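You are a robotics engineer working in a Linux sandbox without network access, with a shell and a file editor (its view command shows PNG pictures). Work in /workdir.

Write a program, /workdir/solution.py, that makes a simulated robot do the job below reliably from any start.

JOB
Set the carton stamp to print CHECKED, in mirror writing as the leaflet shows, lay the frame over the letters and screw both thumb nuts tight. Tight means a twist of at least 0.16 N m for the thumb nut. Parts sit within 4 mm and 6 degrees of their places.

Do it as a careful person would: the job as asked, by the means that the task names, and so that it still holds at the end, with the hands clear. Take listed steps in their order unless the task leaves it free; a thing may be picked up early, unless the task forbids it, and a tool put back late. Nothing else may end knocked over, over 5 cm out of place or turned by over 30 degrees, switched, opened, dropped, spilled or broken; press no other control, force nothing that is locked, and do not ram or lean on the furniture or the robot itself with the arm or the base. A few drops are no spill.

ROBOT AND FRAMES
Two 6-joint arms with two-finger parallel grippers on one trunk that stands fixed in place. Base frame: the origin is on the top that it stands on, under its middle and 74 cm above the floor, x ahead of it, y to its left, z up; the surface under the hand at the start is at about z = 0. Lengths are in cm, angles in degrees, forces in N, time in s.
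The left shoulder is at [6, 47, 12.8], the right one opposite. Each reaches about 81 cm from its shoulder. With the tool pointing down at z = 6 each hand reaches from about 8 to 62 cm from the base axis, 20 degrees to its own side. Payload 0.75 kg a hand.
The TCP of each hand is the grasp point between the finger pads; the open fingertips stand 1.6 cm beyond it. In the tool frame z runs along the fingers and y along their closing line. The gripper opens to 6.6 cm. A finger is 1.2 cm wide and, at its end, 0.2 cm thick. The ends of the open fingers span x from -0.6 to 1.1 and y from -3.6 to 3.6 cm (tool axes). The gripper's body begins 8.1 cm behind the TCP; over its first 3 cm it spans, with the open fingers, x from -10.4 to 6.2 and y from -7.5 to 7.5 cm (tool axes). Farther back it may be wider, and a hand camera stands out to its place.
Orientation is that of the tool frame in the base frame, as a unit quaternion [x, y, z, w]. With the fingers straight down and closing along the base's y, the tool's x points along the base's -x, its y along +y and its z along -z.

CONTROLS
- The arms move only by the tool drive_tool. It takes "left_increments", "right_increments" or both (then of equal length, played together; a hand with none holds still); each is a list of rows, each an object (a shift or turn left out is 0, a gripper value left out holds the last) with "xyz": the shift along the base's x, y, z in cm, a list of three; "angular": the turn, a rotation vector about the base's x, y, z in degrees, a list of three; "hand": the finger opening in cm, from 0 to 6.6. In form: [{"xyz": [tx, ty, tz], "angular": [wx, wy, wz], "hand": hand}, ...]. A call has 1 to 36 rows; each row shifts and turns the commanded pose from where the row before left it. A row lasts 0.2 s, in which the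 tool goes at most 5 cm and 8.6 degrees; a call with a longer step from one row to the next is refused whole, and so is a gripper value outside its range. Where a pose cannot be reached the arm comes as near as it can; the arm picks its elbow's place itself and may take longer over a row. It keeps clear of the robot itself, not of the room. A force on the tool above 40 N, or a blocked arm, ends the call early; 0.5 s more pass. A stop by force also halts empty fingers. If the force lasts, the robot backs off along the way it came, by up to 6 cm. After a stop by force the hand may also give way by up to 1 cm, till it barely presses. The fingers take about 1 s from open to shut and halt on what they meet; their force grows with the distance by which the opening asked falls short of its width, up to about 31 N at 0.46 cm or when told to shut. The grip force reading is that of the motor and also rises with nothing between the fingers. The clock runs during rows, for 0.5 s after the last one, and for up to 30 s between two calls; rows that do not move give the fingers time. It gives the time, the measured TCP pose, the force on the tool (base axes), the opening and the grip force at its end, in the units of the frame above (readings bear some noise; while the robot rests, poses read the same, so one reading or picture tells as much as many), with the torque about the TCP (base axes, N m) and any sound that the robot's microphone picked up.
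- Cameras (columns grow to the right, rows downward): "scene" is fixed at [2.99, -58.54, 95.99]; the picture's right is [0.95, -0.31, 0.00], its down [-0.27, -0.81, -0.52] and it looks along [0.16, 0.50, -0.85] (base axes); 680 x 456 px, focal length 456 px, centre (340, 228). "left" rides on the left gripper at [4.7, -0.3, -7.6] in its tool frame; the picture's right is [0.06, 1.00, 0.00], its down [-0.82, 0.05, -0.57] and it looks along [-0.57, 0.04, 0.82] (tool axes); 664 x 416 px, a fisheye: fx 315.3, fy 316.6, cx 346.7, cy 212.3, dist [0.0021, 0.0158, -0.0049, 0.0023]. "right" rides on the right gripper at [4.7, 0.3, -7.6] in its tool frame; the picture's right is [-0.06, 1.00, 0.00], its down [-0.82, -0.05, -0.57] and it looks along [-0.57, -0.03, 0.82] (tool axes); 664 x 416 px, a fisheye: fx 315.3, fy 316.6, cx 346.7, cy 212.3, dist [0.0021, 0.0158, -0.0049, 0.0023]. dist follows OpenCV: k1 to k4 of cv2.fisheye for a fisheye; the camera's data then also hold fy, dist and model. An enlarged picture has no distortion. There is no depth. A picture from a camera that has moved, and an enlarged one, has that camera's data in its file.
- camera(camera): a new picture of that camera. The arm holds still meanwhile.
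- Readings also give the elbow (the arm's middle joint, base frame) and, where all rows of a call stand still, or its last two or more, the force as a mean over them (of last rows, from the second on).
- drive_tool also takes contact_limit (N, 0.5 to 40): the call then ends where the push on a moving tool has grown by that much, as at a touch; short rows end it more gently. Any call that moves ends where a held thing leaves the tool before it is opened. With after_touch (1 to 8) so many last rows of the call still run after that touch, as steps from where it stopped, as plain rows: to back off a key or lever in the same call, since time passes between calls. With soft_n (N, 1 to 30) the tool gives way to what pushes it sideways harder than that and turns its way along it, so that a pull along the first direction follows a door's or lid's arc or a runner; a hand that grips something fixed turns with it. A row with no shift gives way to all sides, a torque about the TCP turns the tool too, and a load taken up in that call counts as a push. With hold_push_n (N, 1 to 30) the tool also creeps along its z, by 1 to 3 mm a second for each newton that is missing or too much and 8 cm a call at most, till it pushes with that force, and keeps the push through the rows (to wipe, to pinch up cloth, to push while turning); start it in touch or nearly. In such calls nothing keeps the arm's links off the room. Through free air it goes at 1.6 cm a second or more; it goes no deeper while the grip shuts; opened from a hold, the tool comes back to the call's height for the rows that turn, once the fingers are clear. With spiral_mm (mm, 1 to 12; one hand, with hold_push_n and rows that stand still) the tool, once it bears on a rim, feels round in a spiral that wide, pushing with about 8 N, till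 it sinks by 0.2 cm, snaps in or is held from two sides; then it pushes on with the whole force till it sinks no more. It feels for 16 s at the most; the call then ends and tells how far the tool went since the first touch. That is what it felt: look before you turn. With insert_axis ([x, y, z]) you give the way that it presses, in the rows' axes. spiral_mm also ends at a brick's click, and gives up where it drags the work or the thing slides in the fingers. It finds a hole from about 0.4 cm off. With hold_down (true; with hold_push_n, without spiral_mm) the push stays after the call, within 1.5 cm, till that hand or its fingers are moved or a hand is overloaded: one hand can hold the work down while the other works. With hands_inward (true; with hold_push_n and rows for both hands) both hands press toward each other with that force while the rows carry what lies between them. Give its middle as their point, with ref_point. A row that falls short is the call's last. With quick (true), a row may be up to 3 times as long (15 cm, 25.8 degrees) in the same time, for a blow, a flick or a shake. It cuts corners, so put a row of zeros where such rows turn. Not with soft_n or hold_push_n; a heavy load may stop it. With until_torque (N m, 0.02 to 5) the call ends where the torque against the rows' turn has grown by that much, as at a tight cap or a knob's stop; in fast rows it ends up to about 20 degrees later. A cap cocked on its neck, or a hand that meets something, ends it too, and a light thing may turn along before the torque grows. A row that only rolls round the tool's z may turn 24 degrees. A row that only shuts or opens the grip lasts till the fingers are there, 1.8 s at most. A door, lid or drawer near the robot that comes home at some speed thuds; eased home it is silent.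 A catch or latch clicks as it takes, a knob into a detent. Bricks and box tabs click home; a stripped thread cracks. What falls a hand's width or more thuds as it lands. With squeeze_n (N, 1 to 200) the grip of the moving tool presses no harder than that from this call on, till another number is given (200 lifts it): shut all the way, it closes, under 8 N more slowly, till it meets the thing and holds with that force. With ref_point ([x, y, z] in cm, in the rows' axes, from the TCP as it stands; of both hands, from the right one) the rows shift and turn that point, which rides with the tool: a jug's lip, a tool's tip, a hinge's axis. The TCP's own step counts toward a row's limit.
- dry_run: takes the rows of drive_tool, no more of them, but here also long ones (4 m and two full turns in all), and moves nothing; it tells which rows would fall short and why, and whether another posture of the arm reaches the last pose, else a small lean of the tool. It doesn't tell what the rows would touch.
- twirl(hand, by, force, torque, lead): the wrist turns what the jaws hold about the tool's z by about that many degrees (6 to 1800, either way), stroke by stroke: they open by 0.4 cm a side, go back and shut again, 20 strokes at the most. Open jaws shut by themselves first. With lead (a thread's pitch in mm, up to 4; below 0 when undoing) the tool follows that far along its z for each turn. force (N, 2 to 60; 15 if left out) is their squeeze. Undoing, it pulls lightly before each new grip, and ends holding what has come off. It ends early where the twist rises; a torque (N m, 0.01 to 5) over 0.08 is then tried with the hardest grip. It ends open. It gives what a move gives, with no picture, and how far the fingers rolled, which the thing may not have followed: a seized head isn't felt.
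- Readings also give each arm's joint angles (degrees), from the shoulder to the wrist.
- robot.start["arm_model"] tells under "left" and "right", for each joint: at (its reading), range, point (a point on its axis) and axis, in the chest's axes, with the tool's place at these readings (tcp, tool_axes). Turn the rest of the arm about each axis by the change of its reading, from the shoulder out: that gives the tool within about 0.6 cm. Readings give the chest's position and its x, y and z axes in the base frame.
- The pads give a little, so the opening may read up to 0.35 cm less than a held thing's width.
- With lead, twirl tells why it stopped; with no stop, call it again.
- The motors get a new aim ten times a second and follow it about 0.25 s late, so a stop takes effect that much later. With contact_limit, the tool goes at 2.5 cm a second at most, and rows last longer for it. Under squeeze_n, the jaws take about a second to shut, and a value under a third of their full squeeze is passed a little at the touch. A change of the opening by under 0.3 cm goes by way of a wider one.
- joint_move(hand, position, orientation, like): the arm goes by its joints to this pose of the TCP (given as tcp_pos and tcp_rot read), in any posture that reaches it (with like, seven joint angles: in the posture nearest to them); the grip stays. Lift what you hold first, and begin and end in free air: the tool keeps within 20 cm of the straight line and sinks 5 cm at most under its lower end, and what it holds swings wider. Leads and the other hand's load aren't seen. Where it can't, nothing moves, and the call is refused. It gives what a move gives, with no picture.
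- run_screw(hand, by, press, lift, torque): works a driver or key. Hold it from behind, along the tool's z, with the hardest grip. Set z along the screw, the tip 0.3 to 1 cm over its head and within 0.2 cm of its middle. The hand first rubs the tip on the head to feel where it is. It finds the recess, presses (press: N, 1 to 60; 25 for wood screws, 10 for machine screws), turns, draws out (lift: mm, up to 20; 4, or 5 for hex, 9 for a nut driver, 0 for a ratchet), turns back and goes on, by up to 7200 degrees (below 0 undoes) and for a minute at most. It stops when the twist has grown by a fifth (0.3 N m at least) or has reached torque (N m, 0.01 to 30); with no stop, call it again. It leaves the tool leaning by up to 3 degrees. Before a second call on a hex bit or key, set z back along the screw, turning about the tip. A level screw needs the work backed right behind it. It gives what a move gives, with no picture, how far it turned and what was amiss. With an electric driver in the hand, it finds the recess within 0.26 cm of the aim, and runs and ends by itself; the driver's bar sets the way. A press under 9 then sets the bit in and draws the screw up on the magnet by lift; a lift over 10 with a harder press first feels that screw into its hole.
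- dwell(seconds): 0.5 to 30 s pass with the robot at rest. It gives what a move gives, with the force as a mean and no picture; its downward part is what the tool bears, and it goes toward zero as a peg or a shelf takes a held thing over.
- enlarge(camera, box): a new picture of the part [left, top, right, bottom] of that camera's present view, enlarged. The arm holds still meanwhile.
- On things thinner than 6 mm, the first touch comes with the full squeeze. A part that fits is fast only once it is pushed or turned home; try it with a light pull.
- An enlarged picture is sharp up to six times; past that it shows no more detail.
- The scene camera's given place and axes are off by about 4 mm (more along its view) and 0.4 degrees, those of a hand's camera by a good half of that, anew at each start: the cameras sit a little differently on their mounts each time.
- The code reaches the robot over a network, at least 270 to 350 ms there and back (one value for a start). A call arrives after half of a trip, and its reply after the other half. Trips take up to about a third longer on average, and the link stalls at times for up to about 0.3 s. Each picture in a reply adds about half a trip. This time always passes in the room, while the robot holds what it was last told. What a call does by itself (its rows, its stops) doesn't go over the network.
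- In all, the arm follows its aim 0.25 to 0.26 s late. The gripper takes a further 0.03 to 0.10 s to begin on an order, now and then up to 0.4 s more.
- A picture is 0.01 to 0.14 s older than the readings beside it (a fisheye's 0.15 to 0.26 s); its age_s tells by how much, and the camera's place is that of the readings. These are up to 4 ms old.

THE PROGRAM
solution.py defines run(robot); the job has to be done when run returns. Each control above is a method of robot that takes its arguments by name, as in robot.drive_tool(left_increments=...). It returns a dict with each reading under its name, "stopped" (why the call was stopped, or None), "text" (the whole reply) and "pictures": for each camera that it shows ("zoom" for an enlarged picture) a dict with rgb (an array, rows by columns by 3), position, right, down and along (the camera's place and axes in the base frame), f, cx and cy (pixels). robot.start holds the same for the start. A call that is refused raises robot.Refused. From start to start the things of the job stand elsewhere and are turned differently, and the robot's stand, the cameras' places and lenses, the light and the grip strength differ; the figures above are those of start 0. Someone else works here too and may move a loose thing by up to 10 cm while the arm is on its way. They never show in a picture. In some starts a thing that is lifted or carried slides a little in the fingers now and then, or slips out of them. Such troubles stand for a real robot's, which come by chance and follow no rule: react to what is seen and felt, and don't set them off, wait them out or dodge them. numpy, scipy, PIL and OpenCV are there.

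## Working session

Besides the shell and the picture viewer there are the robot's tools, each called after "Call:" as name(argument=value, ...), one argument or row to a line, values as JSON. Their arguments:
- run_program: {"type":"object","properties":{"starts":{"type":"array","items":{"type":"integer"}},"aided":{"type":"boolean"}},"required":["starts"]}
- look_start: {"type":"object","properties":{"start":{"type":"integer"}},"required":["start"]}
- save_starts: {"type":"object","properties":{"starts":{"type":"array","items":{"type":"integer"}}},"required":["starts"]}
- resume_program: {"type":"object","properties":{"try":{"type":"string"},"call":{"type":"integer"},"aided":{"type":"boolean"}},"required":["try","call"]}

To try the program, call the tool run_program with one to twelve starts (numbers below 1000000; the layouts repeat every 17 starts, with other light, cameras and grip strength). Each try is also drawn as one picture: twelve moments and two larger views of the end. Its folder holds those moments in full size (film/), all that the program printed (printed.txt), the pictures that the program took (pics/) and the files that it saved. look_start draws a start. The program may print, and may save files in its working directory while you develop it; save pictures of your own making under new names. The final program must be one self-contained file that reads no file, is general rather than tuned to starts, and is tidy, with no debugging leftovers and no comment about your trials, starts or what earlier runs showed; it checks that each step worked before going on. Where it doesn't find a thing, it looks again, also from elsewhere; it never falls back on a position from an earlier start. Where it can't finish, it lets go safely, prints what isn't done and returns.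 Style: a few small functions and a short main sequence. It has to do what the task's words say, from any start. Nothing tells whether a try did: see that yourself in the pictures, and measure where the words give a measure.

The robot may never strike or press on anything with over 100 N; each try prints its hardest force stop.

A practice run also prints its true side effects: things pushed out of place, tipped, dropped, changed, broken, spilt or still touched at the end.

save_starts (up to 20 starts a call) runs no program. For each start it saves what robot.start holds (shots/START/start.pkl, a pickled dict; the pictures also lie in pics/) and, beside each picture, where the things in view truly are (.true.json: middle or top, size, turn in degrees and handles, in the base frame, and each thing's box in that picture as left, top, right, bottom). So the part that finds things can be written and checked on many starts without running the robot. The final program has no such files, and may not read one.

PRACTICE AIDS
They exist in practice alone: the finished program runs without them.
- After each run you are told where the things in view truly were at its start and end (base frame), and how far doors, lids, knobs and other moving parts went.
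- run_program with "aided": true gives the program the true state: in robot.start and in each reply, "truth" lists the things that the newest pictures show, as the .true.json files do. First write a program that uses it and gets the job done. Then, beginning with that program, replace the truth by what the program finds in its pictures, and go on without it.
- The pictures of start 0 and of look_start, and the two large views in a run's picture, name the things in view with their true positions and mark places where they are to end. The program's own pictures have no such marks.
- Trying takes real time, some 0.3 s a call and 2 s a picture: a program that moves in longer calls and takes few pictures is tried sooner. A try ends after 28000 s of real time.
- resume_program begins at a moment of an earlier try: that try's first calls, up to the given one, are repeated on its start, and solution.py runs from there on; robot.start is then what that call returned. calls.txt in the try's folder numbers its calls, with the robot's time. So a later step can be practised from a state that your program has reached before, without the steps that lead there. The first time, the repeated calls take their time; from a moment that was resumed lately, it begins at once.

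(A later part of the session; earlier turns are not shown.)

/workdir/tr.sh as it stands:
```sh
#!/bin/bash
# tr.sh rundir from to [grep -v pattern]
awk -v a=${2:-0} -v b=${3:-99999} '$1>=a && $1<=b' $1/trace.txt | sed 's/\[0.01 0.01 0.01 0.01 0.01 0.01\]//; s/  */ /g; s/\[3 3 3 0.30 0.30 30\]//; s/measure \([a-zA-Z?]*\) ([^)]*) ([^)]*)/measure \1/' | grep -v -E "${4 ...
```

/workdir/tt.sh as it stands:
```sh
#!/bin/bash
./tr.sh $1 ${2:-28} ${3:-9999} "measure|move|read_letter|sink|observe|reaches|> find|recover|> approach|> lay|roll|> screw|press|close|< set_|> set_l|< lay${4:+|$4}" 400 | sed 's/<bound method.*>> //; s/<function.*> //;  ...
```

```bash
cd /workdir && ./tt.sh runs/023_start12 28 9999 'inspect|< approach|check|< find|recogn' | head -60;  echo; ./tt.sh runs/023_start16 28 9999 'inspect|< approach|check|< find|recogn' 
```

```text
 51 96.0 INJECT D (29.94 -5.17 14.66 y-90.4 t179.4)
 51 96.0 ! set_letter injected slip
 58 107.3 DROPPED D[30.0, -5.9, 10.1] y-115.0 t15 | FOUND D(30.04 -6.23 9.98 y-114.9 t4.5)
 121 187.2 > set_down left (-3.76 0.00 0.75 y0.0 t0.0)
 128 199.8 INJECT E (15.55 -6.02 4.31 y89.6 t179.4)
 128 199.8 ! set_down injected slip
 128 199.8 ! set_letter injected slip
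 136 211.6 DROPPED E[15.3, -6.2, 1.3] y9.0 t0 E[13.7, 25.4, 1.3] y-34.0 t0 | FOUND E(15.48 -6.35 1.18 y3.5 t0.7)
 198 301.3 > set_down left (-2.01 0.00 0.75 y0.0 t0.0)
 227 349.8 INJECT K (15.52 -6.48 5.25 y-119.5 t178.5)
 227 349.8 ! set_letter injected slip
 235 361.6 DROPPED K[15.1, -6.8, 1.3] y-118.0 t0 | FOUND K(15.18 -7.01 1.17 y-116.7 t0.6)
 302 448.8 > set_down right (-0.20 0.00 0.75 y0.0 t0.0)
 305 455.5 SOUND ['heard: thud']
 307 458.2 INJECT C (37.75 -4.90 19.66 y-145.3 t155.6)
 307 458.2 ! set_down injected slip
 307 458.2 ! set_letter injected slip
 314 467.9 DROPPED C[49.6, 29.9, 1.3] y-27.0 t0 C[52.7, -4.8, 0.9] y-31.0 t90 | FOUND C(31.70 -1.74 11.19 y0.3 t160.7)
 320 487.6 ! approach the C is not where it was seen
 320 487.6 ! set_letter the C is not where it was seen
 327 515.2 DROPPED C[49.6, 29.9, 1.3] y-27.0 t0 C[52.7, -4.8, 0.9] y-31.0 t90 | FOUND C(29.14 6.69 1.42 y-90.4 t177.7)
 339 543.8 > set_down left (-0.20 0.00 0.75 y0.0 t0.0)
 408 651.0 ! set_letter the E does not lie in the fingers as it should
 408 651.0 > set_down left (1.51 0.00 0.75 y0.0 t0.0)
 410 654.2 ! set_down the E has slipped out of the fingers
 418 667.1 DROPPED C[30.0, -9.8, 9.8] y-90.0 t0 C[52.7, -4.8, 0.9] y-31.0 t90 | FOUND E(13.50 25.73 1.16 y-31.7 t1.7)
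 430 685.7 > set_down left (1.51 0.00 0.75 y0.0 t0.0)
 438 699.9 INJECT E (15.57 -5.58 3.23 y-119.9 t179.0)
 543 853.5 ! approach the C is not where it was seen
 543 853.5 ! set_letter the C is not where it was seen
 551 880.6 DROPPED E[30.0, -6.2, 9.8] y-90.0 t0 E[30.0, -11.6, 9.8] y-90.0 t0 | FOUND C(53.01 -5.29 0.75 y-156.9 t90.2)
 557 922.0 ! approach the C is out of reach
 557 922.0 ! set_letter the C is out of reach
 565 939.7 DROPPED E[30.0, -6.2, 9.8] y-90.0 t0 E[30.0, -11.6, 9.8] y-90.0 t0 | FOUND C(52.44 -5.32 1.28 y-27.4 t178.2)
 571 960.3 ! approach the C is out of reach
 571 960.3 ! set_letter the C is out of reach
 579 976.1 DROPPED E[30.0, -6.2, 9.8] y-90.0 t0 E[30.0, -11.6, 9.8] y-90.0 t0 | FOUND C(53.12 -5.19 1.22 y58.4 t178.5)
 584 1008.6 ! approach the C is out of reach
 584 1008.6 ! set_letter the C is out of reach
 592 1023.8 DROPPED E[30.0, -6.2, 9.8] y-90.0 t0 E[30.0, -11.6, 9.8] y-90.0 t0 | FOUND C(53.06 -5.31 0.63 y159.6 t87.3)
 597 1042.9 ! approach the C is out of reach
 597 1042.9 ! set_letter the C is out of reach
 605 1066.4 DROPPED E[30.0, -6.2, 9.8] y-90.0 t0 E[30.0, -11.6, 9.8] y-90.0 t0 | FOUND C(52.41 -5.31 1.71 y152.2 t135.0)
 610 1088.8 ! approach the C is out of reach
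 610 1088.8 ! set_letter the C is out of reach
 618 1112.0 DROPPED E[30.0, -6.2, 9.8] y-90.0 t0 E[30.0, -11.6, 9.8] y-90.0 t0 | FOUND
 645 1171.0 survey [[8 6 60] [28 4 90] [40 14 120] [44 36 0] [27 38 0] [9 26 150]] = True frame(39.49 -35.43 1.26 y83.4 t1.9) A(36.41 11.67 1.63 y-91.7 t0.6) nut(30.72 -29.93 0.86 y-99.6 t1.
 673 1240.0 survey [[22 6 0] [37 9 0] [45 24 0] [30 24 0] [15 22 0] [1 22 0]] = True frame(39.49 -35.43 1.26 y83.4 t1.9) A(36.41 11.67 1.63 y-91.7 t0.6) nut(30.72 -29.93 0.86 y-99.6 t1.7) nu
 709 1240.0 ! approach the C is out of reach
 709 1240.0 ! set_letter the C is out of reach
 716 1299.2 DROPPED E[30.0, -6.2, 9.8] y-90.0 t0 E[30.0, -11.6, 9.8] y-90.0 t0 | FOUND
 744 1382.2 survey [[8 6 60] [28 4 90] [40 14 120] [44 36 0] [27 38 0] [9 26 150]] = True frame(39.49 -35.43 1.26 y83.4 t1.9) A(36.41 11.67 1.63 y-91.7 t0.6) nut(30.72 -29.93 0.86 y-99.6 t1.
 757 1457.1 ! set_letter the fingers have missed the C

 43 89.6 SOUND ['heard: thud']
 45 92.6 INJECT D (24.88 -4.60 18.31 y-157.6 t176.6)
 45 92.6 ! set_letter injected slip
 52 102.3 DROPPED D[32.1, -3.0, 1.0] y40.0 t90 | FOUND E(32.94 4.42 1.20 y-54.3 t1.9) D(32.23 -2.83 1.50 y50.8 t111.9)
 100 224.5 > set_down right (-5.56 0.00 0.75 y0.0 t0.0)
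 127 268.0 > set_down right (-5.56 0.00 0.75 y0.0 t0.0)
 207 396.1 INJECT E (20.33 -7.34 13.59 y89.9 t170.1)
 207 396.1 ! set_letter injected slip
 214 407.0 DROPPED E[19.9, -7.3, 10.1] y-71.0 t17 E[32.7, 4.1, 1.3] y-61.0 t0 | FOUND E(20.05 -7.12 10.41 y-71.7 t2.8)
 336 583.2 > set_down right (-0.20 0.00 0.75 y0.0 t0.0)
 462 772.5 > set_down left (3.35 0.00 0.75 y0.0 t0.0)
 467 785.3 SOUND ['heard: thud']
 469 788.2 INJECT H (9.72 8.16 16.51 y-120.4 t168.7)
 469 788.2 ! set_down injected slip
 469 788.2 ! set_letter injected slip
 476 803.2 DROPPED H[14.4, 3.1, 1.0] y68.0 t90 | FOUND H(14.74 2.52 1.64 y-47.2 t101.3)
 482 837.2 ! approach the E is not where it was seen
 482 837.2 ! set_letter the E is not where it was seen
 490 869.8 DROPPED H[14.4, 3.1, 1.0] y68.0 t90 | FOUND
 496 886.1 ! approach the H is out of reach
 496 886.1 ! set_letter the H is out of reach
 504 904.4 DROPPED H[14.4, 3.1, 1.0] y68.0 t90 | FOUND H(14.55 2.89 0.54 y-56.6 t89.7)
 504 904.4 ! approach the H is out of reach
 504 904.4 ! set_letter the H is out of reach
 511 925.8 DROPPED H[14.4, 3.1, 1.0] y68.0 t90 | FOUND H(14.53 2.84 0.95 y130.2 t90.0)
 511 925.8 ! approach the H is out of reach
 511 925.8 ! set_letter the H is out of reach
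 518 957.6 DROPPED H[14.4, 3.1, 1.0] y68.0 t90 | FOUND H(14.55 2.97 0.87 y-49.8 t89.9)
 518 957.6 ! approach the H is out of reach
 518 957.6 ! set_letter the H is out of reach
 525 989.3 DROPPED H[14.4, 3.1, 1.0] y68.0 t90 | FOUND
 552 1070.2 survey [[8 6 60] [28 4 90] [40 14 120] [44 36 0] [27 38 0] [9 26 150]] = True frame(26.24 -40.48 1.48 y58.7 t0.9) C(27.17 28.97 1.69 y-0.0 t1.4) A(26.22 11.38 1.58 y-89.6 t0.6) n
 560 1119.8 ! approach the H is not where it was seen
 560 1119.8 ! set_letter the H is not where it was seen
 569 1173.0 DROPPED H[14.4, 3.1, 1.0] y68.0 t90 | FOUND H(14.58 2.88 0.64 y124.9 t89.7)
 569 1173.0 ! approach the H is out of reach
 569 1173.0 ! set_letter the H is out of reach
```

```bash
cd /workdir && ls && wc -l src/*.py && cp -r src src_024 && ls runs | tail -20
```

```text
a1.py
a2.py
blk0.pkl
blockfit.pkl
build.py
calls.py
crop.py
dev.py
drop.py
e.py
e1.txt
e2.txt
ed.py
err10.pkl
err13.pkl
ex1.py
ex2.py
ex3.py
ex4.py
ex5.py
exlib.py
g1.py
g2.py
g3.py
g4.py
g5.py
g6.py
g7.py
geo.py
ins.py
kin.py
lib.py
mem.txt
mont.py
nuts.py
o1.txt
o2.txt
pics
prof
rl.py
runs
shots
slips.py
solution.py
src
src_016
src_018
src_020
stampfit.pkl
start0
sv.py
sv.sh
t1.py
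t10.py
t11.py
t12.py
t13.py
t14.py
t15.py
t16.py
t17.py
t18.py
t19.py
t2.py
t20.py
t21.py
t22.py
t23.py
t24.py
t25.py
t26.py
t27.py
t28.py
t29.py
t3.py
t30.py
t31.py
t32.py
t33.py
t34.py
t35.py
t36.py
t37.py
t4.py
t5.py
t6.py
t7.py
t8.py
t9.py
tr.sh
traced.txt
truth.py
tt.sh
v
viz.py
vw.py
x1.py
x2.py
x3.py
x4.py
   89 src/a_geometry.py
  128 src/b_shapes.py
  141 src/c_view.py
  275 src/d_arm.py
  282 src/e_scene.py
  126 src/f_plan.py
  297 src/g_job.py
 1338 total
019_start35
019_start36
019_start38
019_start40
019_start43
019_start44
020_start36
020_start43
021_start10
021_start12
021_start2
021_start6
022_start10
022_start12
022_start2
022_start6
023_start12
023_start16
023_start6
023_start9
```

```bash
cd /workdir && cat src/g_job.py
```

```text
# ------------------------------------------------------------------ handling

TORQUE, THREAD_PITCH = 0.24, 0.1
# Where to aim (x, y on the stamp) in one try after another. The letters, which serve as landmarks, have some play along x.
AIMS = ((0, 0), (-0.08, 0), (0.08, 0), (0, 0.07), (0, -0.07), (-0.18, 0), (0.14, 0), (-0.28, 0))


class Handler(Scene):
    """Finds loose things and gets them into a hand."""

    def find(self, shape, place):
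        """What has fallen on the stamp, or else the handiest thing that is, or may turn out to be, of this shape."""
        def cost(thing):
            plan = Planner(self, thing, place).pick(thing.pose)
            return (plan.total if plan else 100) + 4 * (thing.shape is not shape)

        for stations in (*STATIONS[::-1], None):
            things = [t for t in self.loose if t.at[2] > STAMP_TOP] or [t for t in self.loose if t.shape is shape] + self.doubtful(shape)
            if things:
                return min(things, key=cost)
            if stations:
                self.survey(stations)
        raise Trouble(f"no {shape.name} is to be seen within reach")

    def doubtful(self, shape):
        """Blocks that lie on their side, or whose letter was read from afar and is one too many."""
        count = collections.Counter(thing.shape for thing in self.loose + self.placed)
        return [thing for thing in self.loose if shape in LETTERS and thing.shape in LETTERS and not thing.sure
                and (not upright(thing.pose) or count[thing.shape] > max(1, TYPE.count(thing.shape)))]

    def measure_held(self, arm, view):
        """See how the thing lies in the fingers; it may have slid or turned there."""
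        shape, expected = arm.held.shape, view.tool @ arm.grip
        doubt = spread(0.08, 0.08, 0.2, 2, 2, 2) if shape is NUT else spread(0.3, 0.3, 0.3, 5, 5, 5)
        found = fit(view, shape, expected, expected, doubt, 0.5)
        if found.share < (0.6 if shape in LETTERS else 0.8):
            poses = [view.tool @ pose((0, 0, 1.25 + slide), (0, turn, 0)) @ pose((0, 0, -1.25)) @ arm.grip for slide, turn in grid((0, 0.5), range(-40, 41, 4))]
            fits = [fit(view, shape, T, T, doubt, 0.5) for _, T in search([view], shape, poses, 0.8, 0.1)[:3]]
            found = max(found, *fits, key=lambda f: f.share - 0.08 * (f is not found))
        if found.share < 0.35:
            raise Trouble(f"the {shape.name} does not lie in the fingers as it should")
        arm.grip = inv(view.tool) @ found.pose

    def approach(self, thing, place):
        """Bring a hand to where it can see the thing well and go straight in; gives the plan for that."""
        for attempt in range(4):
            planner, T = Planner(self, thing, place), thing.pose
            plan = planner.proven_pick(T) or attempt == 0 and planner.proven_pick(T := raised(T, 3))
            if not plan:
                break
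            plan.arm.open(plan.grip.opening)
            plan.arm.travel(backed(T @ plan.grip.hand, LOOK_BACK), settle=0.8)
            self.inspect(plan.arm, thing)
            planner = Planner(self, thing, place)
            cost = planner.cost(plan, thing.pose)
            if cost < np.inf and not planner.pick(thing.pose, cost - 1.5 - 4 * attempt) and plan.arm.reaches(thing.pose @ plan.grip.hand):
                return plan
        self.loose.remove(thing)
        raise Trouble(f"the {thing.shape.name} is out of reach")

    def pick(self, thing, plan):
        arm, hand = plan.arm, plan.grip.hand
        arm.move(backed(thing.pose @ hand, 2.8), 0.15)
        self.inspect(arm, thing)
        arm.move(thing.pose @ hand, 0.1)
        arm.close()
        if thing.shape in LETTERS and arm.opening > 3.3:
            arm.open(plan.grip.opening)
            arm.move(backed(thing.pose @ hand, 0.4), 0.1)
            arm.close()
        if arm.opening < 1.0:
            raise Trouble(f"the fingers have missed the {thing.shape.name}")
        if thing.shape is FRAME and not self.frame_rests:
            self.frame_rests = equivalents(FRAME, thing.pose)
        self.loose.remove(thing)
        for view in self.views:
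            view.hide(thing.hull(0.8), fill=1)
        arm.held, arm.grip = thing, inv(arm.tool) @ thing.pose
        arm.grip[1, 3] = inv(hand)[1, 3]
        arm.glide(raised(arm.reading, 4), step=1.5)
        self.measure_held(arm, arm.look(apply(arm.tool @ arm.grip, 1.4 * thing.shape.corners)))

    def reach_rest(self, arm, planner, opening):
        """Carry the held thing to over a resting place that is within reach and still bare; gives that rest."""
        shape, spots = planner.shape, planner.spots(arm)
        while rest := planner.rest(arm, opening, spots):
            at = rest[1][:3, 3] * [1, 1, 0]
            if shape is FRAME or arm.reaches(rest[0] @ inv(arm.grip)):
                arm.travel(raised(rest[0], 10) @ inv(arm.grip), settle=0)
                view = arm.look()
                view.hide(apply(view.tool @ arm.grip, 1.3 * shape.corners))
                if shape is FRAME or bare([view], at, 1):
                    return rest
                spots = [spot for spot in spots if norm(spot - at) > 1]
        raise Trouble(f"there is no room to set the {shape.name} down")

    def set_down(self, arm, place):
        thing, opening = arm.held, min(arm.opening + 1.6, 6.6)
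        held, settled = self.reach_rest(arm, Planner(self, thing, place), opening)
        arm.move(raised(held, 1.2) @ inv(arm.grip), 0.3)
        arm.press(2, 14)
        thing.pose, thing.sure = settled.copy(), False
        thing.pose[:2, 3] = (arm.tool @ arm.grip)[:2, 3]
        self.loose.append(thing)
        arm.open(opening)
        arm.glide(backed(arm.reading, 5), step=2)

    def fetch(self, shape, place):
        """Get such a thing into a hand that can put it into its place."""
        for _ in range(6):
            thing = self.find(shape, place)
            plan = self.approach(thing, place)
            if thing.shape is shape or thing.at[2] > STAMP_TOP or not upright(thing.pose):
                self.pick(thing, plan)
                if plan.direct and thing.shape is shape:
                    return plan.arm
                self.set_down(plan.arm, place)
        raise Trouble(f"no good grip on the {shape.name}")

    def recover(self, place):
        """Free the hand after a mishap, and look for what may have fallen or been moved."""
        arm, at = self.busy, self.busy.tool[:3, 3]
        if arm.held:
            return self.set_down(arm, place)
        arm.open(max(arm.opening, 4.2))
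        arm.glide(arm.leaned(backed(arm.reading, 4)), step=2)
        self.look_around(at * [1, 1, 0])


class Job(Handler):
    """Puts the things together on the stamp. Places are poses relative to the stamp."""

    def anchor(self, view):
        for reach in (1.0, 2.0):
            if self.sight_stamp(view, reach):
                return
            self.alignment.loosen(view.arm)
        raise Trouble("the stamp is not seen where it should be")

    def observe(self, arm):
        """Measure the held thing and the stamp in one picture; gives the thing's pose on the stamp."""
        shape = arm.held.shape
        view = arm.look(apply(arm.tool, grid((-13 if shape is FRAME else -6, 4), (-3.3, 3.3), [2.5])))
        view.screen = self.landmark, self.stamp
        self.measure_held(arm, view)
        view.screen = None
        for part in shape.parts:
            view.hide(apply(view.tool @ arm.grip, part))
        self.anchor(view)
        return inv(self.stamp) @ arm.tool @ arm.grip

    def hand_at(self, arm, place):
        tool = self.stamp @ place @ inv(arm.grip)
        if arm.strain(tool) == np.inf or norm(tipping(tool[:3, 2], -UP)) > {FRAME: 30, NUT: 24}.get(arm.held.shape, 18):
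            raise Trouble(f"the {arm.held.shape.name} has turned too far in the fingers")
        return tool

    def bring(self, shape, place, rim, seated, aside=0.0):
        """Fetch a thing and lower it past the rim, at that height over its place, till it is off by less than seated (x, y, z)."""
        arm = self.fetch(shape, place)
        places = equivalents(shape, place)
        place = places[easiest(arm, inv(arm.grip), [self.stamp @ T for T in places])[1]]
        clear = 0.7 * (aside > 0)
        arm.travel(self.hand_at(arm, pose((clear, 0, rim + 3)) @ place))
        for x, y in AIMS:
            for shift, step in (((clear, 0, rim + 1.3), 0.45), ((aside + x, y, rim + 0.4), 0.25), ((aside + x, y, -0.3), 0.25)):
                self.observe(arm)
                arm.sink(self.hand_at(arm, pose(shift) @ place), step)
            miss = gap(place, self.observe(arm))
            if (np.r_[abs(miss[:2]), miss[2]] < seated).all():
                return arm, place
            arm.move(self.hand_at(arm, pose((aside, 0, rim + 2.2)) @ place), 0.4)
        raise Trouble(f"the {shape.name} does not go into its place")

    def let_go(self, arm, opening, rise):
        thing = arm.held
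        thing.pose = inv(self.stamp) @ arm.tool @ arm.grip
        arm.open(opening)
        arm.glide(raised(arm.reading, rise), step=2)
        return thing

    def check(self, arm, thing, place, limits):
        """Measure a thing on the stamp. If it is further from its place than the limits, it counts as loose again."""
        shape, expected = thing.shape, self.stamp @ place
        view = arm.look(apply(expected, grid((-12, 12) if shape is FRAME else (-4.5, 4.5), (-3.5, 3.5), [0])))
        own = HandView(arm, view.lens, view.reading)
        self.placed = [other for other in self.placed if other is not thing]
        for part in shape.parts:
            view.hide(apply(self.stamp @ thing.pose, part))
        self.anchor(view)
        own.refresh().screen = self.landmark, self.stamp
        doubt = spread(0.1, 0.1, 0.5, 2, 2, 2) if shape is NUT else spread(0.4, 0.3, 0.3, 3, 3, 3)
        found = max((fit(own, shape, self.stamp @ T, self.stamp @ place, doubt, 0.5) for T in (place, thing.pose)), key=lambda f: f.share)
        thing.pose = inv(self.stamp) @ found.pose
        if found.share < 0.5 or (abs(gap(place, thing.pose)) > limits).any():
            found = self.identify(own, Thing(shape, found.pose))
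            self.loose += [Thing(shape, found.pose)] * int(found.share > 0.55)
            raise Trouble(f"the {shape.name} does not sit in its place")
        self.placed.append(thing)

    def set_letter(self, shape, place):
        room = CHANNEL_END - place[0, 3] - shape.half[0]
        arm, place = self.bring(shape, place, CHANNEL_DEPTH, (3, 0.5, 0.22), aside=min(0.6, room / 2))
        for _ in range(3 * int(room > 1)):
            arm.press(3, 14, -self.stamp[:3, 0])
            if self.observe(arm)[0, 3] < place[0, 3] + 0.15:
                break
        self.check(arm, self.let_go(arm, 5.0, 5), place, (0.6, 0.25, 0.27, 7.5, 7.5, 5))

    def lay_frame(self, shape, place):
        arm, place = self.bring(shape, place, 1.8, (0.6, 0.5, 0.8), aside=-0.04)
        self.check(arm, self.let_go(arm, 6.6, 8), place, (0.35, 0.25, 0.3, 4, 1.5, 2))

    def nut_on(self, place):
        """The nut that already sits on this stud, if there is one."""
        for thing in [thing for thing in self.loose if thing.shape is NUT]:
            T = inv(self.stamp) @ thing.pose
            if norm(gap(place, T)[:2]) < 0.7 and T[2, 2] > 0.98:
                self.loose.remove(thing)
                return Thing(NUT, pose(place[:3, 3] + 0.6 * UP))
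        return next((thing for thing in self.placed if thing.shape is NUT and norm(thing.at - place[:3, 3]) < 3), None)

    def start_nut(self, place):
        """Set a nut on its stud. One that slides right down is upside down and will not take the thread."""
        arm, place = self.bring(NUT, place, 1.1, (0.18, 0.18, 0.83))
        if gap(self.stamp @ place, arm.tool @ arm.grip)[2] < 0.2:
            arm.grip = arm.grip @ OVERTURNED
            arm.glide(raised(arm.reading, 3), step=1)
            raise Trouble("the nut is upside down")
        return self.let_go(arm, 3.8, 2)

    def screw_nut(self, shape, place):
        nut = self.nut_on(place) or self.start_nut(place)
        hands, seated = [pose(turn=(0, 0, yaw)) @ POINT_DOWN @ pose((0, 0, -1.45)) for yaw in range(0, 360, 5)], False
        arm = self.use(min(self.arms, key=lambda arm: arm.posture(self.stamp @ place @ hands[0])[0].clip(54) - 0.5 * (arm is self.busy)))
        heights = []
        while len(heights) < 20 and sum(height < 0.2 for height in heights) < 7:
            hand = min(hands, key=lambda hand: abs(arm.posture(arm.as_read(self.stamp @ place @ hand))[2] - (60 if seated else 145)))
            arm.open(3.8)
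            arm.travel(self.stamp @ pose(nut.at + UP * 0.7) @ hand, settle=0.3, level=True)
            self.check(arm, nut, place, (0.3, 0.3, 0.9, 8, 8, 180))
            heights.append(nut.at[2] - place[2, 3])
            arm.sink(self.stamp @ pose(nut.at) @ hand, 0.2)
            if not seated:
                arm.close(12)
                push = {"hold_push_n": 1.5} if heights[-1] > 0.35 else {}
                if push:
                    arm.press(1.5, 5)
                seated = bool(arm.roll(288, 8, THREAD_PITCH, until_torque=0.08, **push))
            elif heights[-1] > 0.25 or not self.tighten(arm):
                seated = False
            else:
                arm.open(3.8)
                return arm.glide(raised(arm.reading, 4))
        self.placed.remove(nut)
        self.loose.append(Thing(NUT, self.stamp @ nut.pose @ OVERTURNED))
        raise Trouble("the nut does not get tight and may be upside down")

    def tighten(self, arm):
        """Turn on in small steps with the full grip; tells whether the twist has reached TORQUE."""
        arm.close()
        slack = arm.twist
        for _ in range(25):
            arm.roll(4, 2)
            if min(arm.twist, arm.twist - slack) > TORQUE:
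                return True
        return False

    def persist(self, step, shape, place):
        """Try a step again and again, freeing the hand after each mishap."""
        for attempt in range(8):
            try:
                if attempt:
                    self.recover(place)
                step(shape, place)
                return True
            except (Trouble, self.robot.Refused) as trouble:
                print(f"At the {shape.name}: {trouble}.")
        return False

    def retire(self):
        """Set down what is still held and take the hand out of the way."""
        for action in (lambda: self.busy.held and self.set_down(self.busy, pose()), lambda: self.busy.open(4.0), lambda: self.use(None)):
            with contextlib.suppress(Trouble, self.robot.Refused):
                action()


def run(robot):
    job = Job(robot)
    steps = [(job.set_letter, block, place) for block, place in zip(TYPE, LETTER_PLACES)]
    steps += [(job.lay_frame, FRAME, FRAME_PLACE)] + [(job.screw_nut, NUT, place) for place in NUT_PLACES]
    with contextlib.suppress(Trouble, robot.Refused):
        if any(job.survey(stations) for stations in STATIONS):
            while steps and job.persist(*steps[0]):
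                steps.pop(0)
    job.retire()
    print("Not done: " + ", ".join(shape.name for _, shape, _ in steps) if steps else "Done.")
```

```bash
cd /workdir && cat src/a_geometry.py src/b_shapes.py src/c_view.py
```

```text
"""Set the carton stamp to print CHECKED, lay the frame over the letters and screw both thumb nuts tight.

Lengths are in cm and angles in degrees. A pose is a 4 x 4 matrix; a small motion is a 6-vector (shift, turn).
The arm's readings are off by some degrees, so each fit is made by measuring both parts with the hand camera.
"""
import collections
import contextlib
import functools
import itertools

import cv2
import numpy as np
from scipy.spatial.transform import Rotation

inv = np.linalg.inv
norm = np.linalg.norm


class Trouble(Exception):
    """A step has not worked."""


# ------------------------------------------------------------------ geometry

def pose(at=(0, 0, 0), turn=(0, 0, 0)):
    T = np.eye(4)
    T[:3, :3] = cv2.Rodrigues(np.radians(np.array(turn, float)))[0]
    T[:3, 3] = at
    return T


def nudge(T, motion):
    """T shifted, and turned about its own origin, in the base's axes."""
    out = pose(T[:3, 3] + motion[:3], motion[3:])
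    out[:3, :3] = out[:3, :3] @ T[:3, :3]
    return out


def gap(A, B):
    """The motion that takes A to B."""
    return np.r_[B[:3, 3] - A[:3, 3], Rotation.from_matrix(B[:3, :3] @ A[:3, :3].T).as_rotvec(degrees=True)]


def raised(T, height):
    return pose((0, 0, height)) @ T


def apply(T, points):
    return points @ T[:3, :3].T + T[:3, 3]


def unit(v):
    return v / (norm(v, axis=-1, keepdims=True) + 1e-12)


def tipping(a, b):
    """The shortest turn that takes the direction a to b."""
    axis = np.cross(a, b)
    return unit(axis) * np.degrees(np.arctan2(norm(axis), np.dot(a, b)))


def spread(*sigmas):
    return np.diag(np.square(sigmas))


def wrap(angle):
    return (angle + 180) % 360 - 180


def heading(v):
    return np.degrees(np.arctan2(v[1], v[0]))


def grid(*axes):
    return np.array(list(itertools.product(*axes)), float)


def box(x, y):
    return [(x, y), (-x, y), (-x, -y), (x, -y)]


def ring(radius, x=0.0, corners=16):
    return [(x + radius * np.cos(a), radius * np.sin(a)) for a in np.arange(corners) * 2 * np.pi / corners]


def mirrored(half):
    return half + [(x, -y) for x, y in half[::-1] if y]


# ------------------------------------------------------------------ what the things look like

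# CREASE and RIM are edges that show only as a change of brightness or of hue, either way.
BLUE, WHITE, GOLD, WOOD, DARK, CREASE, RIM = range(7)
UP = np.array([0.0, 0.0, 1.0])


class Shape:
    """Coloured prisms (colour, z0, z1, outline, *holes) inside a box of the given half sizes.

    The edges are sampled at the given step; slop tells how far they may appear from their true places.
    The prisms in blank have no edges of their own and only hide others."""
    CELL = 0.04

    def __init__(self, name, half, step, slop, *prisms, blank=()):
        self.name, self.half, self.slop, self.prisms, self.solids, edges = name, np.array(half, float), slop, prisms, [], []
        for number, (colour, z0, z1, *rings) in enumerate((*prisms, *blank)):
            rings = [np.array(r, np.float32) for r in rings]
            mask = np.zeros(np.int32(2 * self.half[1::-1] / self.CELL) + 9, np.uint8)
            cv2.fillPoly(mask, [np.int32(16 * self.cells(r)) for r in rings], 1, shift=4)
            self.solids.append((colour, z0, z1, mask))
            for k, r in enumerate(rings if number < len(prisms) else ()):
                r = r if (cv2.contourArea(r, True) > 0) == (k == 0) else r[::-1]
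                sides = unit(np.cross(np.c_[np.roll(r, -1, 0) - r, 0 * r[:, 0]], UP))
                for a, b, side, before in zip(r, np.roll(r, -1, 0), sides, np.roll(sides, 1, 0)):
                    for p, q, other in (((*a, z1), (*b, z1), UP), ((*a, z0), (*b, z0), -UP), ((*a, z0), (*a, z1), before)):
                        p, q = np.array(p), np.array(q)
                        count = round(norm(q - p) / step + 0.2)
                        edges += [(*(p + (q - p) * (i + 0.5) / count), *unit(q - p), *side, *other, colour) for i in range(count)]
        edges = np.array(edges)
        inner = edges[:, :3] + 0.08 * (edges[:, 9:12] - edges[:, 6:9])
        edges = edges[(self.colour_at(inner) != edges[:, 12]) | (edges[:, 11] == 0)]
        self.points, self.along, self.face1, self.face2 = np.split(edges[:, :12], 4, 1)
        self.colours = edges[:, 12].astype(int)
        self.corners = grid(*[(-h, h) for h in self.half])
        self.parts = [self.corners + 0.08 * np.sign(self.corners)]

    def cells(self, points):
        return (points[..., :2] + self.half[:2]) / self.CELL + 4

    def colour_at(self, points):
        column, row = np.moveaxis(np.rint(self.cells(points)).astype(int), -1, 0)
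        found = np.full(row.shape, -1)
        for colour, z0, z1, mask in self.solids:
            inside = mask[row.clip(0, len(mask) - 1), column.clip(0, mask.shape[1] - 1)] > 0
            found[inside & (z0 < points[..., 2]) & (points[..., 2] < z1)] = colour
        return found

    def outline(self, T, eye, most=2000, creases=False):
        """Points where a colour of the shape ends as seen from eye, their outward normals and the colour.

        With creases, all edges of white and golden parts are given, as creases and rims."""
        rays = unit(self.points - apply(inv(T), eye))
        facing = np.array([(rays * face).sum(1) < 0 for face in (self.face1, self.face2)]).sum(0)
        colours = np.array([BLUE, CREASE, RIM, WOOD, DARK])[self.colours] if creases else self.colours
        sharp = (colours >= CREASE) & ((self.face1 * self.face2).sum(1) < 0.5)
        keep = np.flatnonzero((facing == 1) | (facing == 2) & sharp)
        keep = keep[::len(keep) // most + 1]
        points, rays, colours = self.points[keep], rays[keep], colours[keep]
        normals = unit(np.cross(rays, self.along[keep]))
        outward = (self.face1 + self.face2)[keep]
        normals *= np.copysign(1, (normals * outward).sum(1))[:, None]
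        depths = np.arange(-3, 3, 0.1)
        beside = points + 0.07 * np.where((colours >= CREASE)[:, None], outward, normals)
        met = self.colour_at(beside[:, None] + depths[:, None] * rays[:, None])
        seen = ~((met == colours[:, None]) | (met >= 0) & (depths < -0.15)).any(1)
        return apply(T, points[seen]), normals[seen] @ T[:3, :3].T, colours[seen]


def letter_block(name, half_width, *glyph):
    return Shape(name, (half_width, 1.8, 1.35), 0.1, 0.015, (WHITE, -1.35, -0.84, box(half_width, 1.8)),
                 (WHITE, -0.84, 1.06, box(half_width, 1.39)), (BLUE, 1.14, 1.355, *glyph))


BLOCKS = {block.name: block for block in (
    letter_block("D", 0.975, mirrored([(0.83, 1.15), (0.2, 1.15), (-0.16, 1.12), (-0.47, 0.95), (-0.69, 0.67), (-0.79, 0.35), (-0.82, 0)]),
                 mirrored([(0.45, 0.77), (0.15, 0.77), (-0.06, 0.74), (-0.27, 0.6), (-0.4, 0.33), (-0.43, 0)])),
    letter_block("E", 0.82, [(0.68, 1.15), (-0.62, 1.15), (-0.62, 0.78), (0.33, 0.78), (0.33, 0.21), (-0.55, 0.21), (-0.55, -0.17),
                             (0.33, -0.17), (0.33, -0.78), (-0.67, -0.78), (-0.67, -1.15), (0.68, -1.15)]),
    letter_block("K", 0.93, [(0.79, 1.15), (0.43, 1.15), (0.43, 0.11), (-0.32, 1.15), (-0.73, 1.15), (-0.02, 0.17), (-0.79, -1.15),
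                             (-0.37, -1.15), (0.21, -0.11), (0.43, -0.32), (0.43, -1.15), (0.79, -1.15)]),
    letter_block("C", 0.885, [(-0.73, 0.54), (-0.59, 0.87), (-0.36, 1.09), (-0.05, 1.16), (0.29, 1.1), (0.58, 0.85), (0.72, 0.44), (0.76, 0),
                              (0.72, -0.44), (0.58, -0.85), (0.29, -1.1), (-0.05, -1.16), (-0.36, -1.09), (-0.6, -0.85), (-0.74, -0.51),
                              (-0.46, -0.35), (-0.31, -0.67), (-0.05, -0.8), (0.22, -0.7), (0.38, -0.38), (0.42, 0), (0.38, 0.38),
                              (0.22, 0.7), (-0.05, 0.8), (-0.29, 0.68), (-0.44, 0.42)]),
    letter_block("H", 1.02, mirrored([(0.88, 1.15), (0.44, 1.15), (0.44, 0.185), (-0.44, 0.185), (-0.44, 1.15), (-0.88, 1.15)])),
    letter_block("A", 1.06, [(0.23, 1.15), (-0.23, 1.15), (-0.93, -1.15), (-0.54, -1.15), (-0.37, -0.56), (0.37, -0.56), (0.54, -1.15), (0.93, -1.15)],
                 [(0, 0.76), (-0.3, -0.19), (0.3, -0.19)]))}
LETTERS = list(BLOCKS.values())
NUT = Shape("nut", (1.25, 1.25, 0.6), 0.1, 0.03, (GOLD, -0.6, 0.6, ring(1.225, corners=32), ring(0.33)))
FRAME = Shape("frame", (11.2, 2.6, 0.2), 0.15, 0.02, (BLUE, -0.2, 0.2, box(11.2, 2.6), box(6.65, 1.53), ring(0.35, 9.95), ring(0.35, -9.95)))
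FRAME.parts = [side * grid(x, y, (-0.25, 0.25)) for x, y in (((-11.3, 11.3), (1.47, 2.68)), ((6.6, 11.3), (-2.68, 2.68))) for side in (1, -1)]
WORD = "CHECKED"
STAMP_TOP, CHANNEL_END, CHANNEL_DEPTH, STUD = 9.1, 6.53, 0.6, 9.95
STAMP_METAL = [side * grid(x, y, (0, 0)) - [0, 0, 0.9] * grid((1, 1), (1, 1), (0, 1)) for x, y in (((-12, 12), (1.6, 3.2)), ((6.2, 12), (-3.2, 3.2))) for side in (1, -1)]
# The things' places, counted from the middle of the stamp's face. The word is set from its last letter on.
TYPE = [BLOCKS[letter] for letter in reversed(WORD)]
LETTER_PLACES = [pose((2 * sum(before.half[0] for before in TYPE[:k]) + block.half[0] - CHANNEL_END, 0, block.half[2] - CHANNEL_DEPTH))
                 for k, block in enumerate(TYPE)]
FRAME_PLACE, NUT_PLACES = pose((0, 0, 0.2)), [pose((x, 0, 1.0)) for x in (STUD, -STUD)]
PARTS = [*TYPE, FRAME, NUT, NUT]
LEAFLET = Shape("leaflet", (21, 14.85, 0.1), 1.0, 0.2, (WHITE, -0.05, 0.05, box(21, 14.85)))
FINGER_END = 1.6
TIP = np.array([(0.75, 3.3), (0.75, 3.5), (0.17, 5.48), (-1.9, 4.2), (-0.22, 3.3)])
OPEN_TIPS = Shape("fingertips", (2, 6, 0.1), 0.05, 0.02, (DARK, -0.02, 0.02, TIP), (DARK, -0.02, 0.02, TIP * [1, -1]))

# The gripper in its tool frame: one shut finger as a stack of rectangles (z, x0, x1, y0, y1), and the body.
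SECTIONS = np.array([(1.65, -0.3, 0.85, -0.05, 0.3), (-4.5, -3.2, 2.2, 0.35, 2.8), (-7.2, -3.2, 3, 0.8, 4.5)])
FINGER = np.concatenate([grid((x0, (x0 + x1) / 2, x1), (y0, y1), [z]) for z, x0, x1, y0, y1
                         in np.r_[np.linspace(*SECTIONS[:2], 10), np.linspace(*SECTIONS[1:], 4)[1:]]])
BODY = np.concatenate([grid(np.linspace(-10.4, -3, 6), (-3.5, 0, 3.5), [-8.1]), grid((-3.2, 0, 3.2), np.linspace(-7.5, 7.5, 11), (-7.2, -10)),
                       grid((4, 6.2), (-2, 0, 2), [-6.8]), grid([-11.5], (-3, 0, 3), (-9, -11, -13)), grid((-5, 5), (-5, 5), (-12, -16, -20, -24))])


@functools.cache
def stamp_shape(letters=0, framed=False):
    """The stamp's face with so many letters in it. The last letter has play, so it is no landmark."""
    face = (BLUE, 0, 0.4, *FRAME.prisms[0][3:]) if framed else (WHITE, -0.06, -0.02, box(11.5, 2.8), box(6.55, 1.89))
    glyphs = [(BLUE, 1.89, 2.105, *[np.add(r, T[:2, 3]) for r in block.prisms[2][3:]]) for block, T in zip(TYPE[:-1][:letters], LETTER_PLACES)]
    half = CHANNEL_END if letters == len(TYPE) else sum(block.half[0] for block in TYPE[:letters])
    row = [(WHITE, -0.6, top, np.add(box(half + 0.05, y), (half - CHANNEL_END, 0))) for top, y in ((-0.01, 1.88), (1.81, 1.39))]
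    return Shape("stamp", (11.5, 2.8, 2.2), 0.15, 0.035, face, *glyphs, blank=row if letters else ())


def fingers(opening):
    return [(FINGER + [0, opening / 2, 0]) * [1, side, 1] for side in (1, -1)]


# ------------------------------------------------------------------ pictures

# share: how much of the visible outline lies on edges; blue: the same for its blue part; seen: how much of it is in view.
Fit = collections.namedtuple("Fit", "shape pose covariance share blue seen")
NO_FIT = Fit(None, None, None, 0, 0, 0)


def ramp(value, zero, one):
    return np.clip((value - zero) / (one - zero), 0, 1)


def camera_pose(picture):
    T = pose(picture["position"])
    T[:3, :3] = Rotation.from_matrix(np.stack([picture[k] for k in ("right", "down", "along")], 1)).as_matrix()
    return T


def project(lens, camera, points):
    x, y, z = np.moveaxis(np.float32(apply(inv(camera), points)), -1, 0)
    if lens.get("model") == "fisheye":
        r = np.hypot(x, y) + 1e-9
        angle = np.arctan2(r, z)
        scale = angle * np.polyval([*lens["dist"][::-1], 1], np.minimum(angle * angle, 2)) / r
    else:
        scale = 1 / np.maximum(z, 0.5)
    return np.float32(np.stack([x * scale * lens["f"] + lens["cx"] - 0.5, y * scale * lens.get("fy", lens["f"]) + lens["cy"] - 0.5], -1))


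def tones(rgb):
    """How much redder than blue each pixel is, and how bright."""
    smooth = cv2.GaussianBlur(rgb.astype(np.float32), (0, 0), 0.8) + 4
    return np.log(smooth[..., 0] / smooth[..., 2]), smooth.mean(-1)


def table_tone(rgb):
    warmth, light = tones(rgb)
    lit = light > 0.6 * np.percentile(light, 85)
    wood = lit & (abs(warmth - np.percentile(warmth[lit], 80)) < 0.15)
    return np.median(warmth[wood]), np.median(light[wood])


class View:
    """A picture split into the things' colours, and the pose of its camera. Hidden pixels are NaN."""

    def __init__(self, picture, camera, table):
        self.lens, self.camera, self.screen = picture, camera, None
        warmth, light = tones(picture["rgb"])
        warmth, light = warmth - table[0], light / table[1]
        pale, gold = ramp(warmth, -0.08, -0.36), ramp(warmth, 0.35, 0.8)
        blue, shade = ramp(warmth, -0.52, -1.0) * ramp(light, 0.03, 0.06), -np.log(light + 0.2)
        self.maps = np.float32([blue, pale * ramp(light, 0.2, 0.7), gold, (1 - pale - gold) * ramp(light, 0.2, 0.35), shade, shade, warmth])

    @property
    def eye(self):
        return self.camera[:3, 3]

    def project(self, points):
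        return project(self.lens, self.camera, points)

    def hide(self, points, fill=np.nan):
        mask = np.zeros(self.maps.shape[1:], np.uint8)
        cv2.fillConvexPoly(mask, cv2.convexHull(np.int32(self.project(points))), 1)
        self.maps[:, mask > 0] = fill

    def outline(self, shape, T, **options):
        """The shape's outline, but for what lies behind the screen, a (shape, pose) in the foreground."""
        points, normals, colours = shape.outline(T, self.eye, **options)
        if self.screen is None:
            return points, normals, colours
        rays = points[:, None] + np.arange(0.15, 4, 0.15)[:, None] * unit(self.eye - points)[:, None]
        seen = (self.screen[0].colour_at(apply(inv(self.screen[1]), rays)) < 0).all(1)
        return points[seen], normals[seen], colours[seen]

    def read(self, points, colours):
        """The share of its colour at each row of points."""
        pixels, values = self.project(points), np.zeros(points.shape[:2], np.float32)
        for colour in set(colours):
            values[colours == colour] = cv2.remap(self.maps[colour], pixels[colours == colour], None, cv2.INTER_LINEAR, borderValue=np.nan)
        return values


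def search(views, shape, poses, reach, step):
    """Slide each pose over the table; gives (contrast along the outline, pose) at the best shift of each."""
    shifts = grid(*[np.arange(-reach, reach + step / 2, step)] * 2, [0])
    found = []
    for T in poses:
        total, seen, count = 0, 0, 0
        for view in views:
            points, normals, colours = view.outline(shape, T, most=400 if shape.name == "stamp" else 150)
            inner, outer = (view.read((points + side * 0.7 * step * normals)[:, None] + shifts, colours) for side in (-1, 1))
            total, seen, count = total + np.nansum(inner - outer, 0), seen + np.isfinite(inner - outer).sum(0), len(points)
        score = total / (0.6 * seen + 0.4 * np.maximum(seen, min(count, 150)) + 1e-6)
        found.append((score.max(), pose(shifts[score.argmax()]) @ T))
    return sorted(found, key=lambda f: -f[0])


def edge_offsets(view, points, normals, colours, reach):
    """How far outside each point its colour ends, the size of a pixel there, and the edge's strength (NaN if hidden)."""
    pixel = norm(points - view.eye, axis=1) / view.lens["f"]
    step = np.maximum(reach / 10, 0.6 * pixel)
    ticks = np.arange(-12.5, 13)
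    profile = view.read(points[:, None] + (ticks * step[:, None])[..., None] * normals[:, None], colours)
    fall = np.nan_to_num(profile[:, :-1] - profile[:, 1:])
    fall = np.where((colours >= CREASE)[:, None], abs(fall), fall.clip(0))
    windows = np.lib.stride_tricks.sliding_window_view(fall, 5, 1)
    best = (windows @ [1, 2, 3, 2, 1] * np.exp(-(np.arange(-10, 11) / 11) ** 2)).argmax(1)
    window = windows[np.arange(len(points)), best]
    offsets = (best - 10 + window @ np.arange(-2, 3) / (window.sum(1) + 1e-6)) * step
    return offsets, pixel, window.sum(1) + 0 * profile[:, 9:17].sum(1)


def fit(view, shape, start, expected, doubt, reach):
    """Pull the shape's outline onto the picture's edges, against the covariance doubt of the expected pose."""
    T, prior = start, inv(doubt)
    for k, reach in enumerate(reach * np.array([1, 0.7, 0.5, 0.4, 0.35, 0.3, 0.25, 0.15])):
        points, normals, colours = view.outline(shape, T, creases=k > 2 and shape.name != "stamp")
        if k <= 2 and shape in LETTERS and (colours == BLUE).sum() > 60:
            points, normals, colours = (a[colours == BLUE] for a in (points, normals, colours))
        offsets, pixel, strength = edge_offsets(view, points, normals, colours, reach)
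        noise = shape.slop + 0.8 * pixel
        slopes = np.c_[normals, np.radians(np.cross(points - T[:3, 3], normals))]
        motion, error = np.zeros(6), gap(T, expected)
        for width in (0.6, 0.3, 0.2, 0.15):
            misses = (offsets - slopes @ motion) / np.maximum(width * reach, noise)
            weights = np.nan_to_num(ramp(strength, 0.08, 0.35)) / (1 + misses ** 2) ** 1.5 / noise ** 2 * 30 / max(len(points), 30)
            covariance = inv(prior + slopes.T * weights @ slopes)
            motion = covariance @ (prior @ error + slopes.T * weights @ offsets)
        T = nudge(T, motion)
    seen, met = np.isfinite(strength), (strength > 0.12) & (abs(offsets) < 2 * noise)
    return Fit(shape, T, covariance, met.sum() / (seen.sum() + 10), (met & (colours == BLUE)).sum() / ((seen & (colours == BLUE)).sum() + 10), seen.mean())


def locate(view, shape, expected, doubt, reach):
    """Fit the shape where it is expected and, if that isn't convincing, at the likeliest place within reach."""
    found = fit(view, shape, expected, expected, doubt, 0.3)
    if found.share < 0.9 and reach:
        start = search([view], shape, [nudge(expected, np.r_[np.zeros(5), yaw * reach]) for yaw in (-2, -1, 0, 1, 2)], reach, reach / 7)[0][1]
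        found = max(found, fit(view, shape, start, expected, doubt, 0.3 + 0.2 * reach), key=lambda f: f.share - 0.03 * (f is not found))
    return found
```

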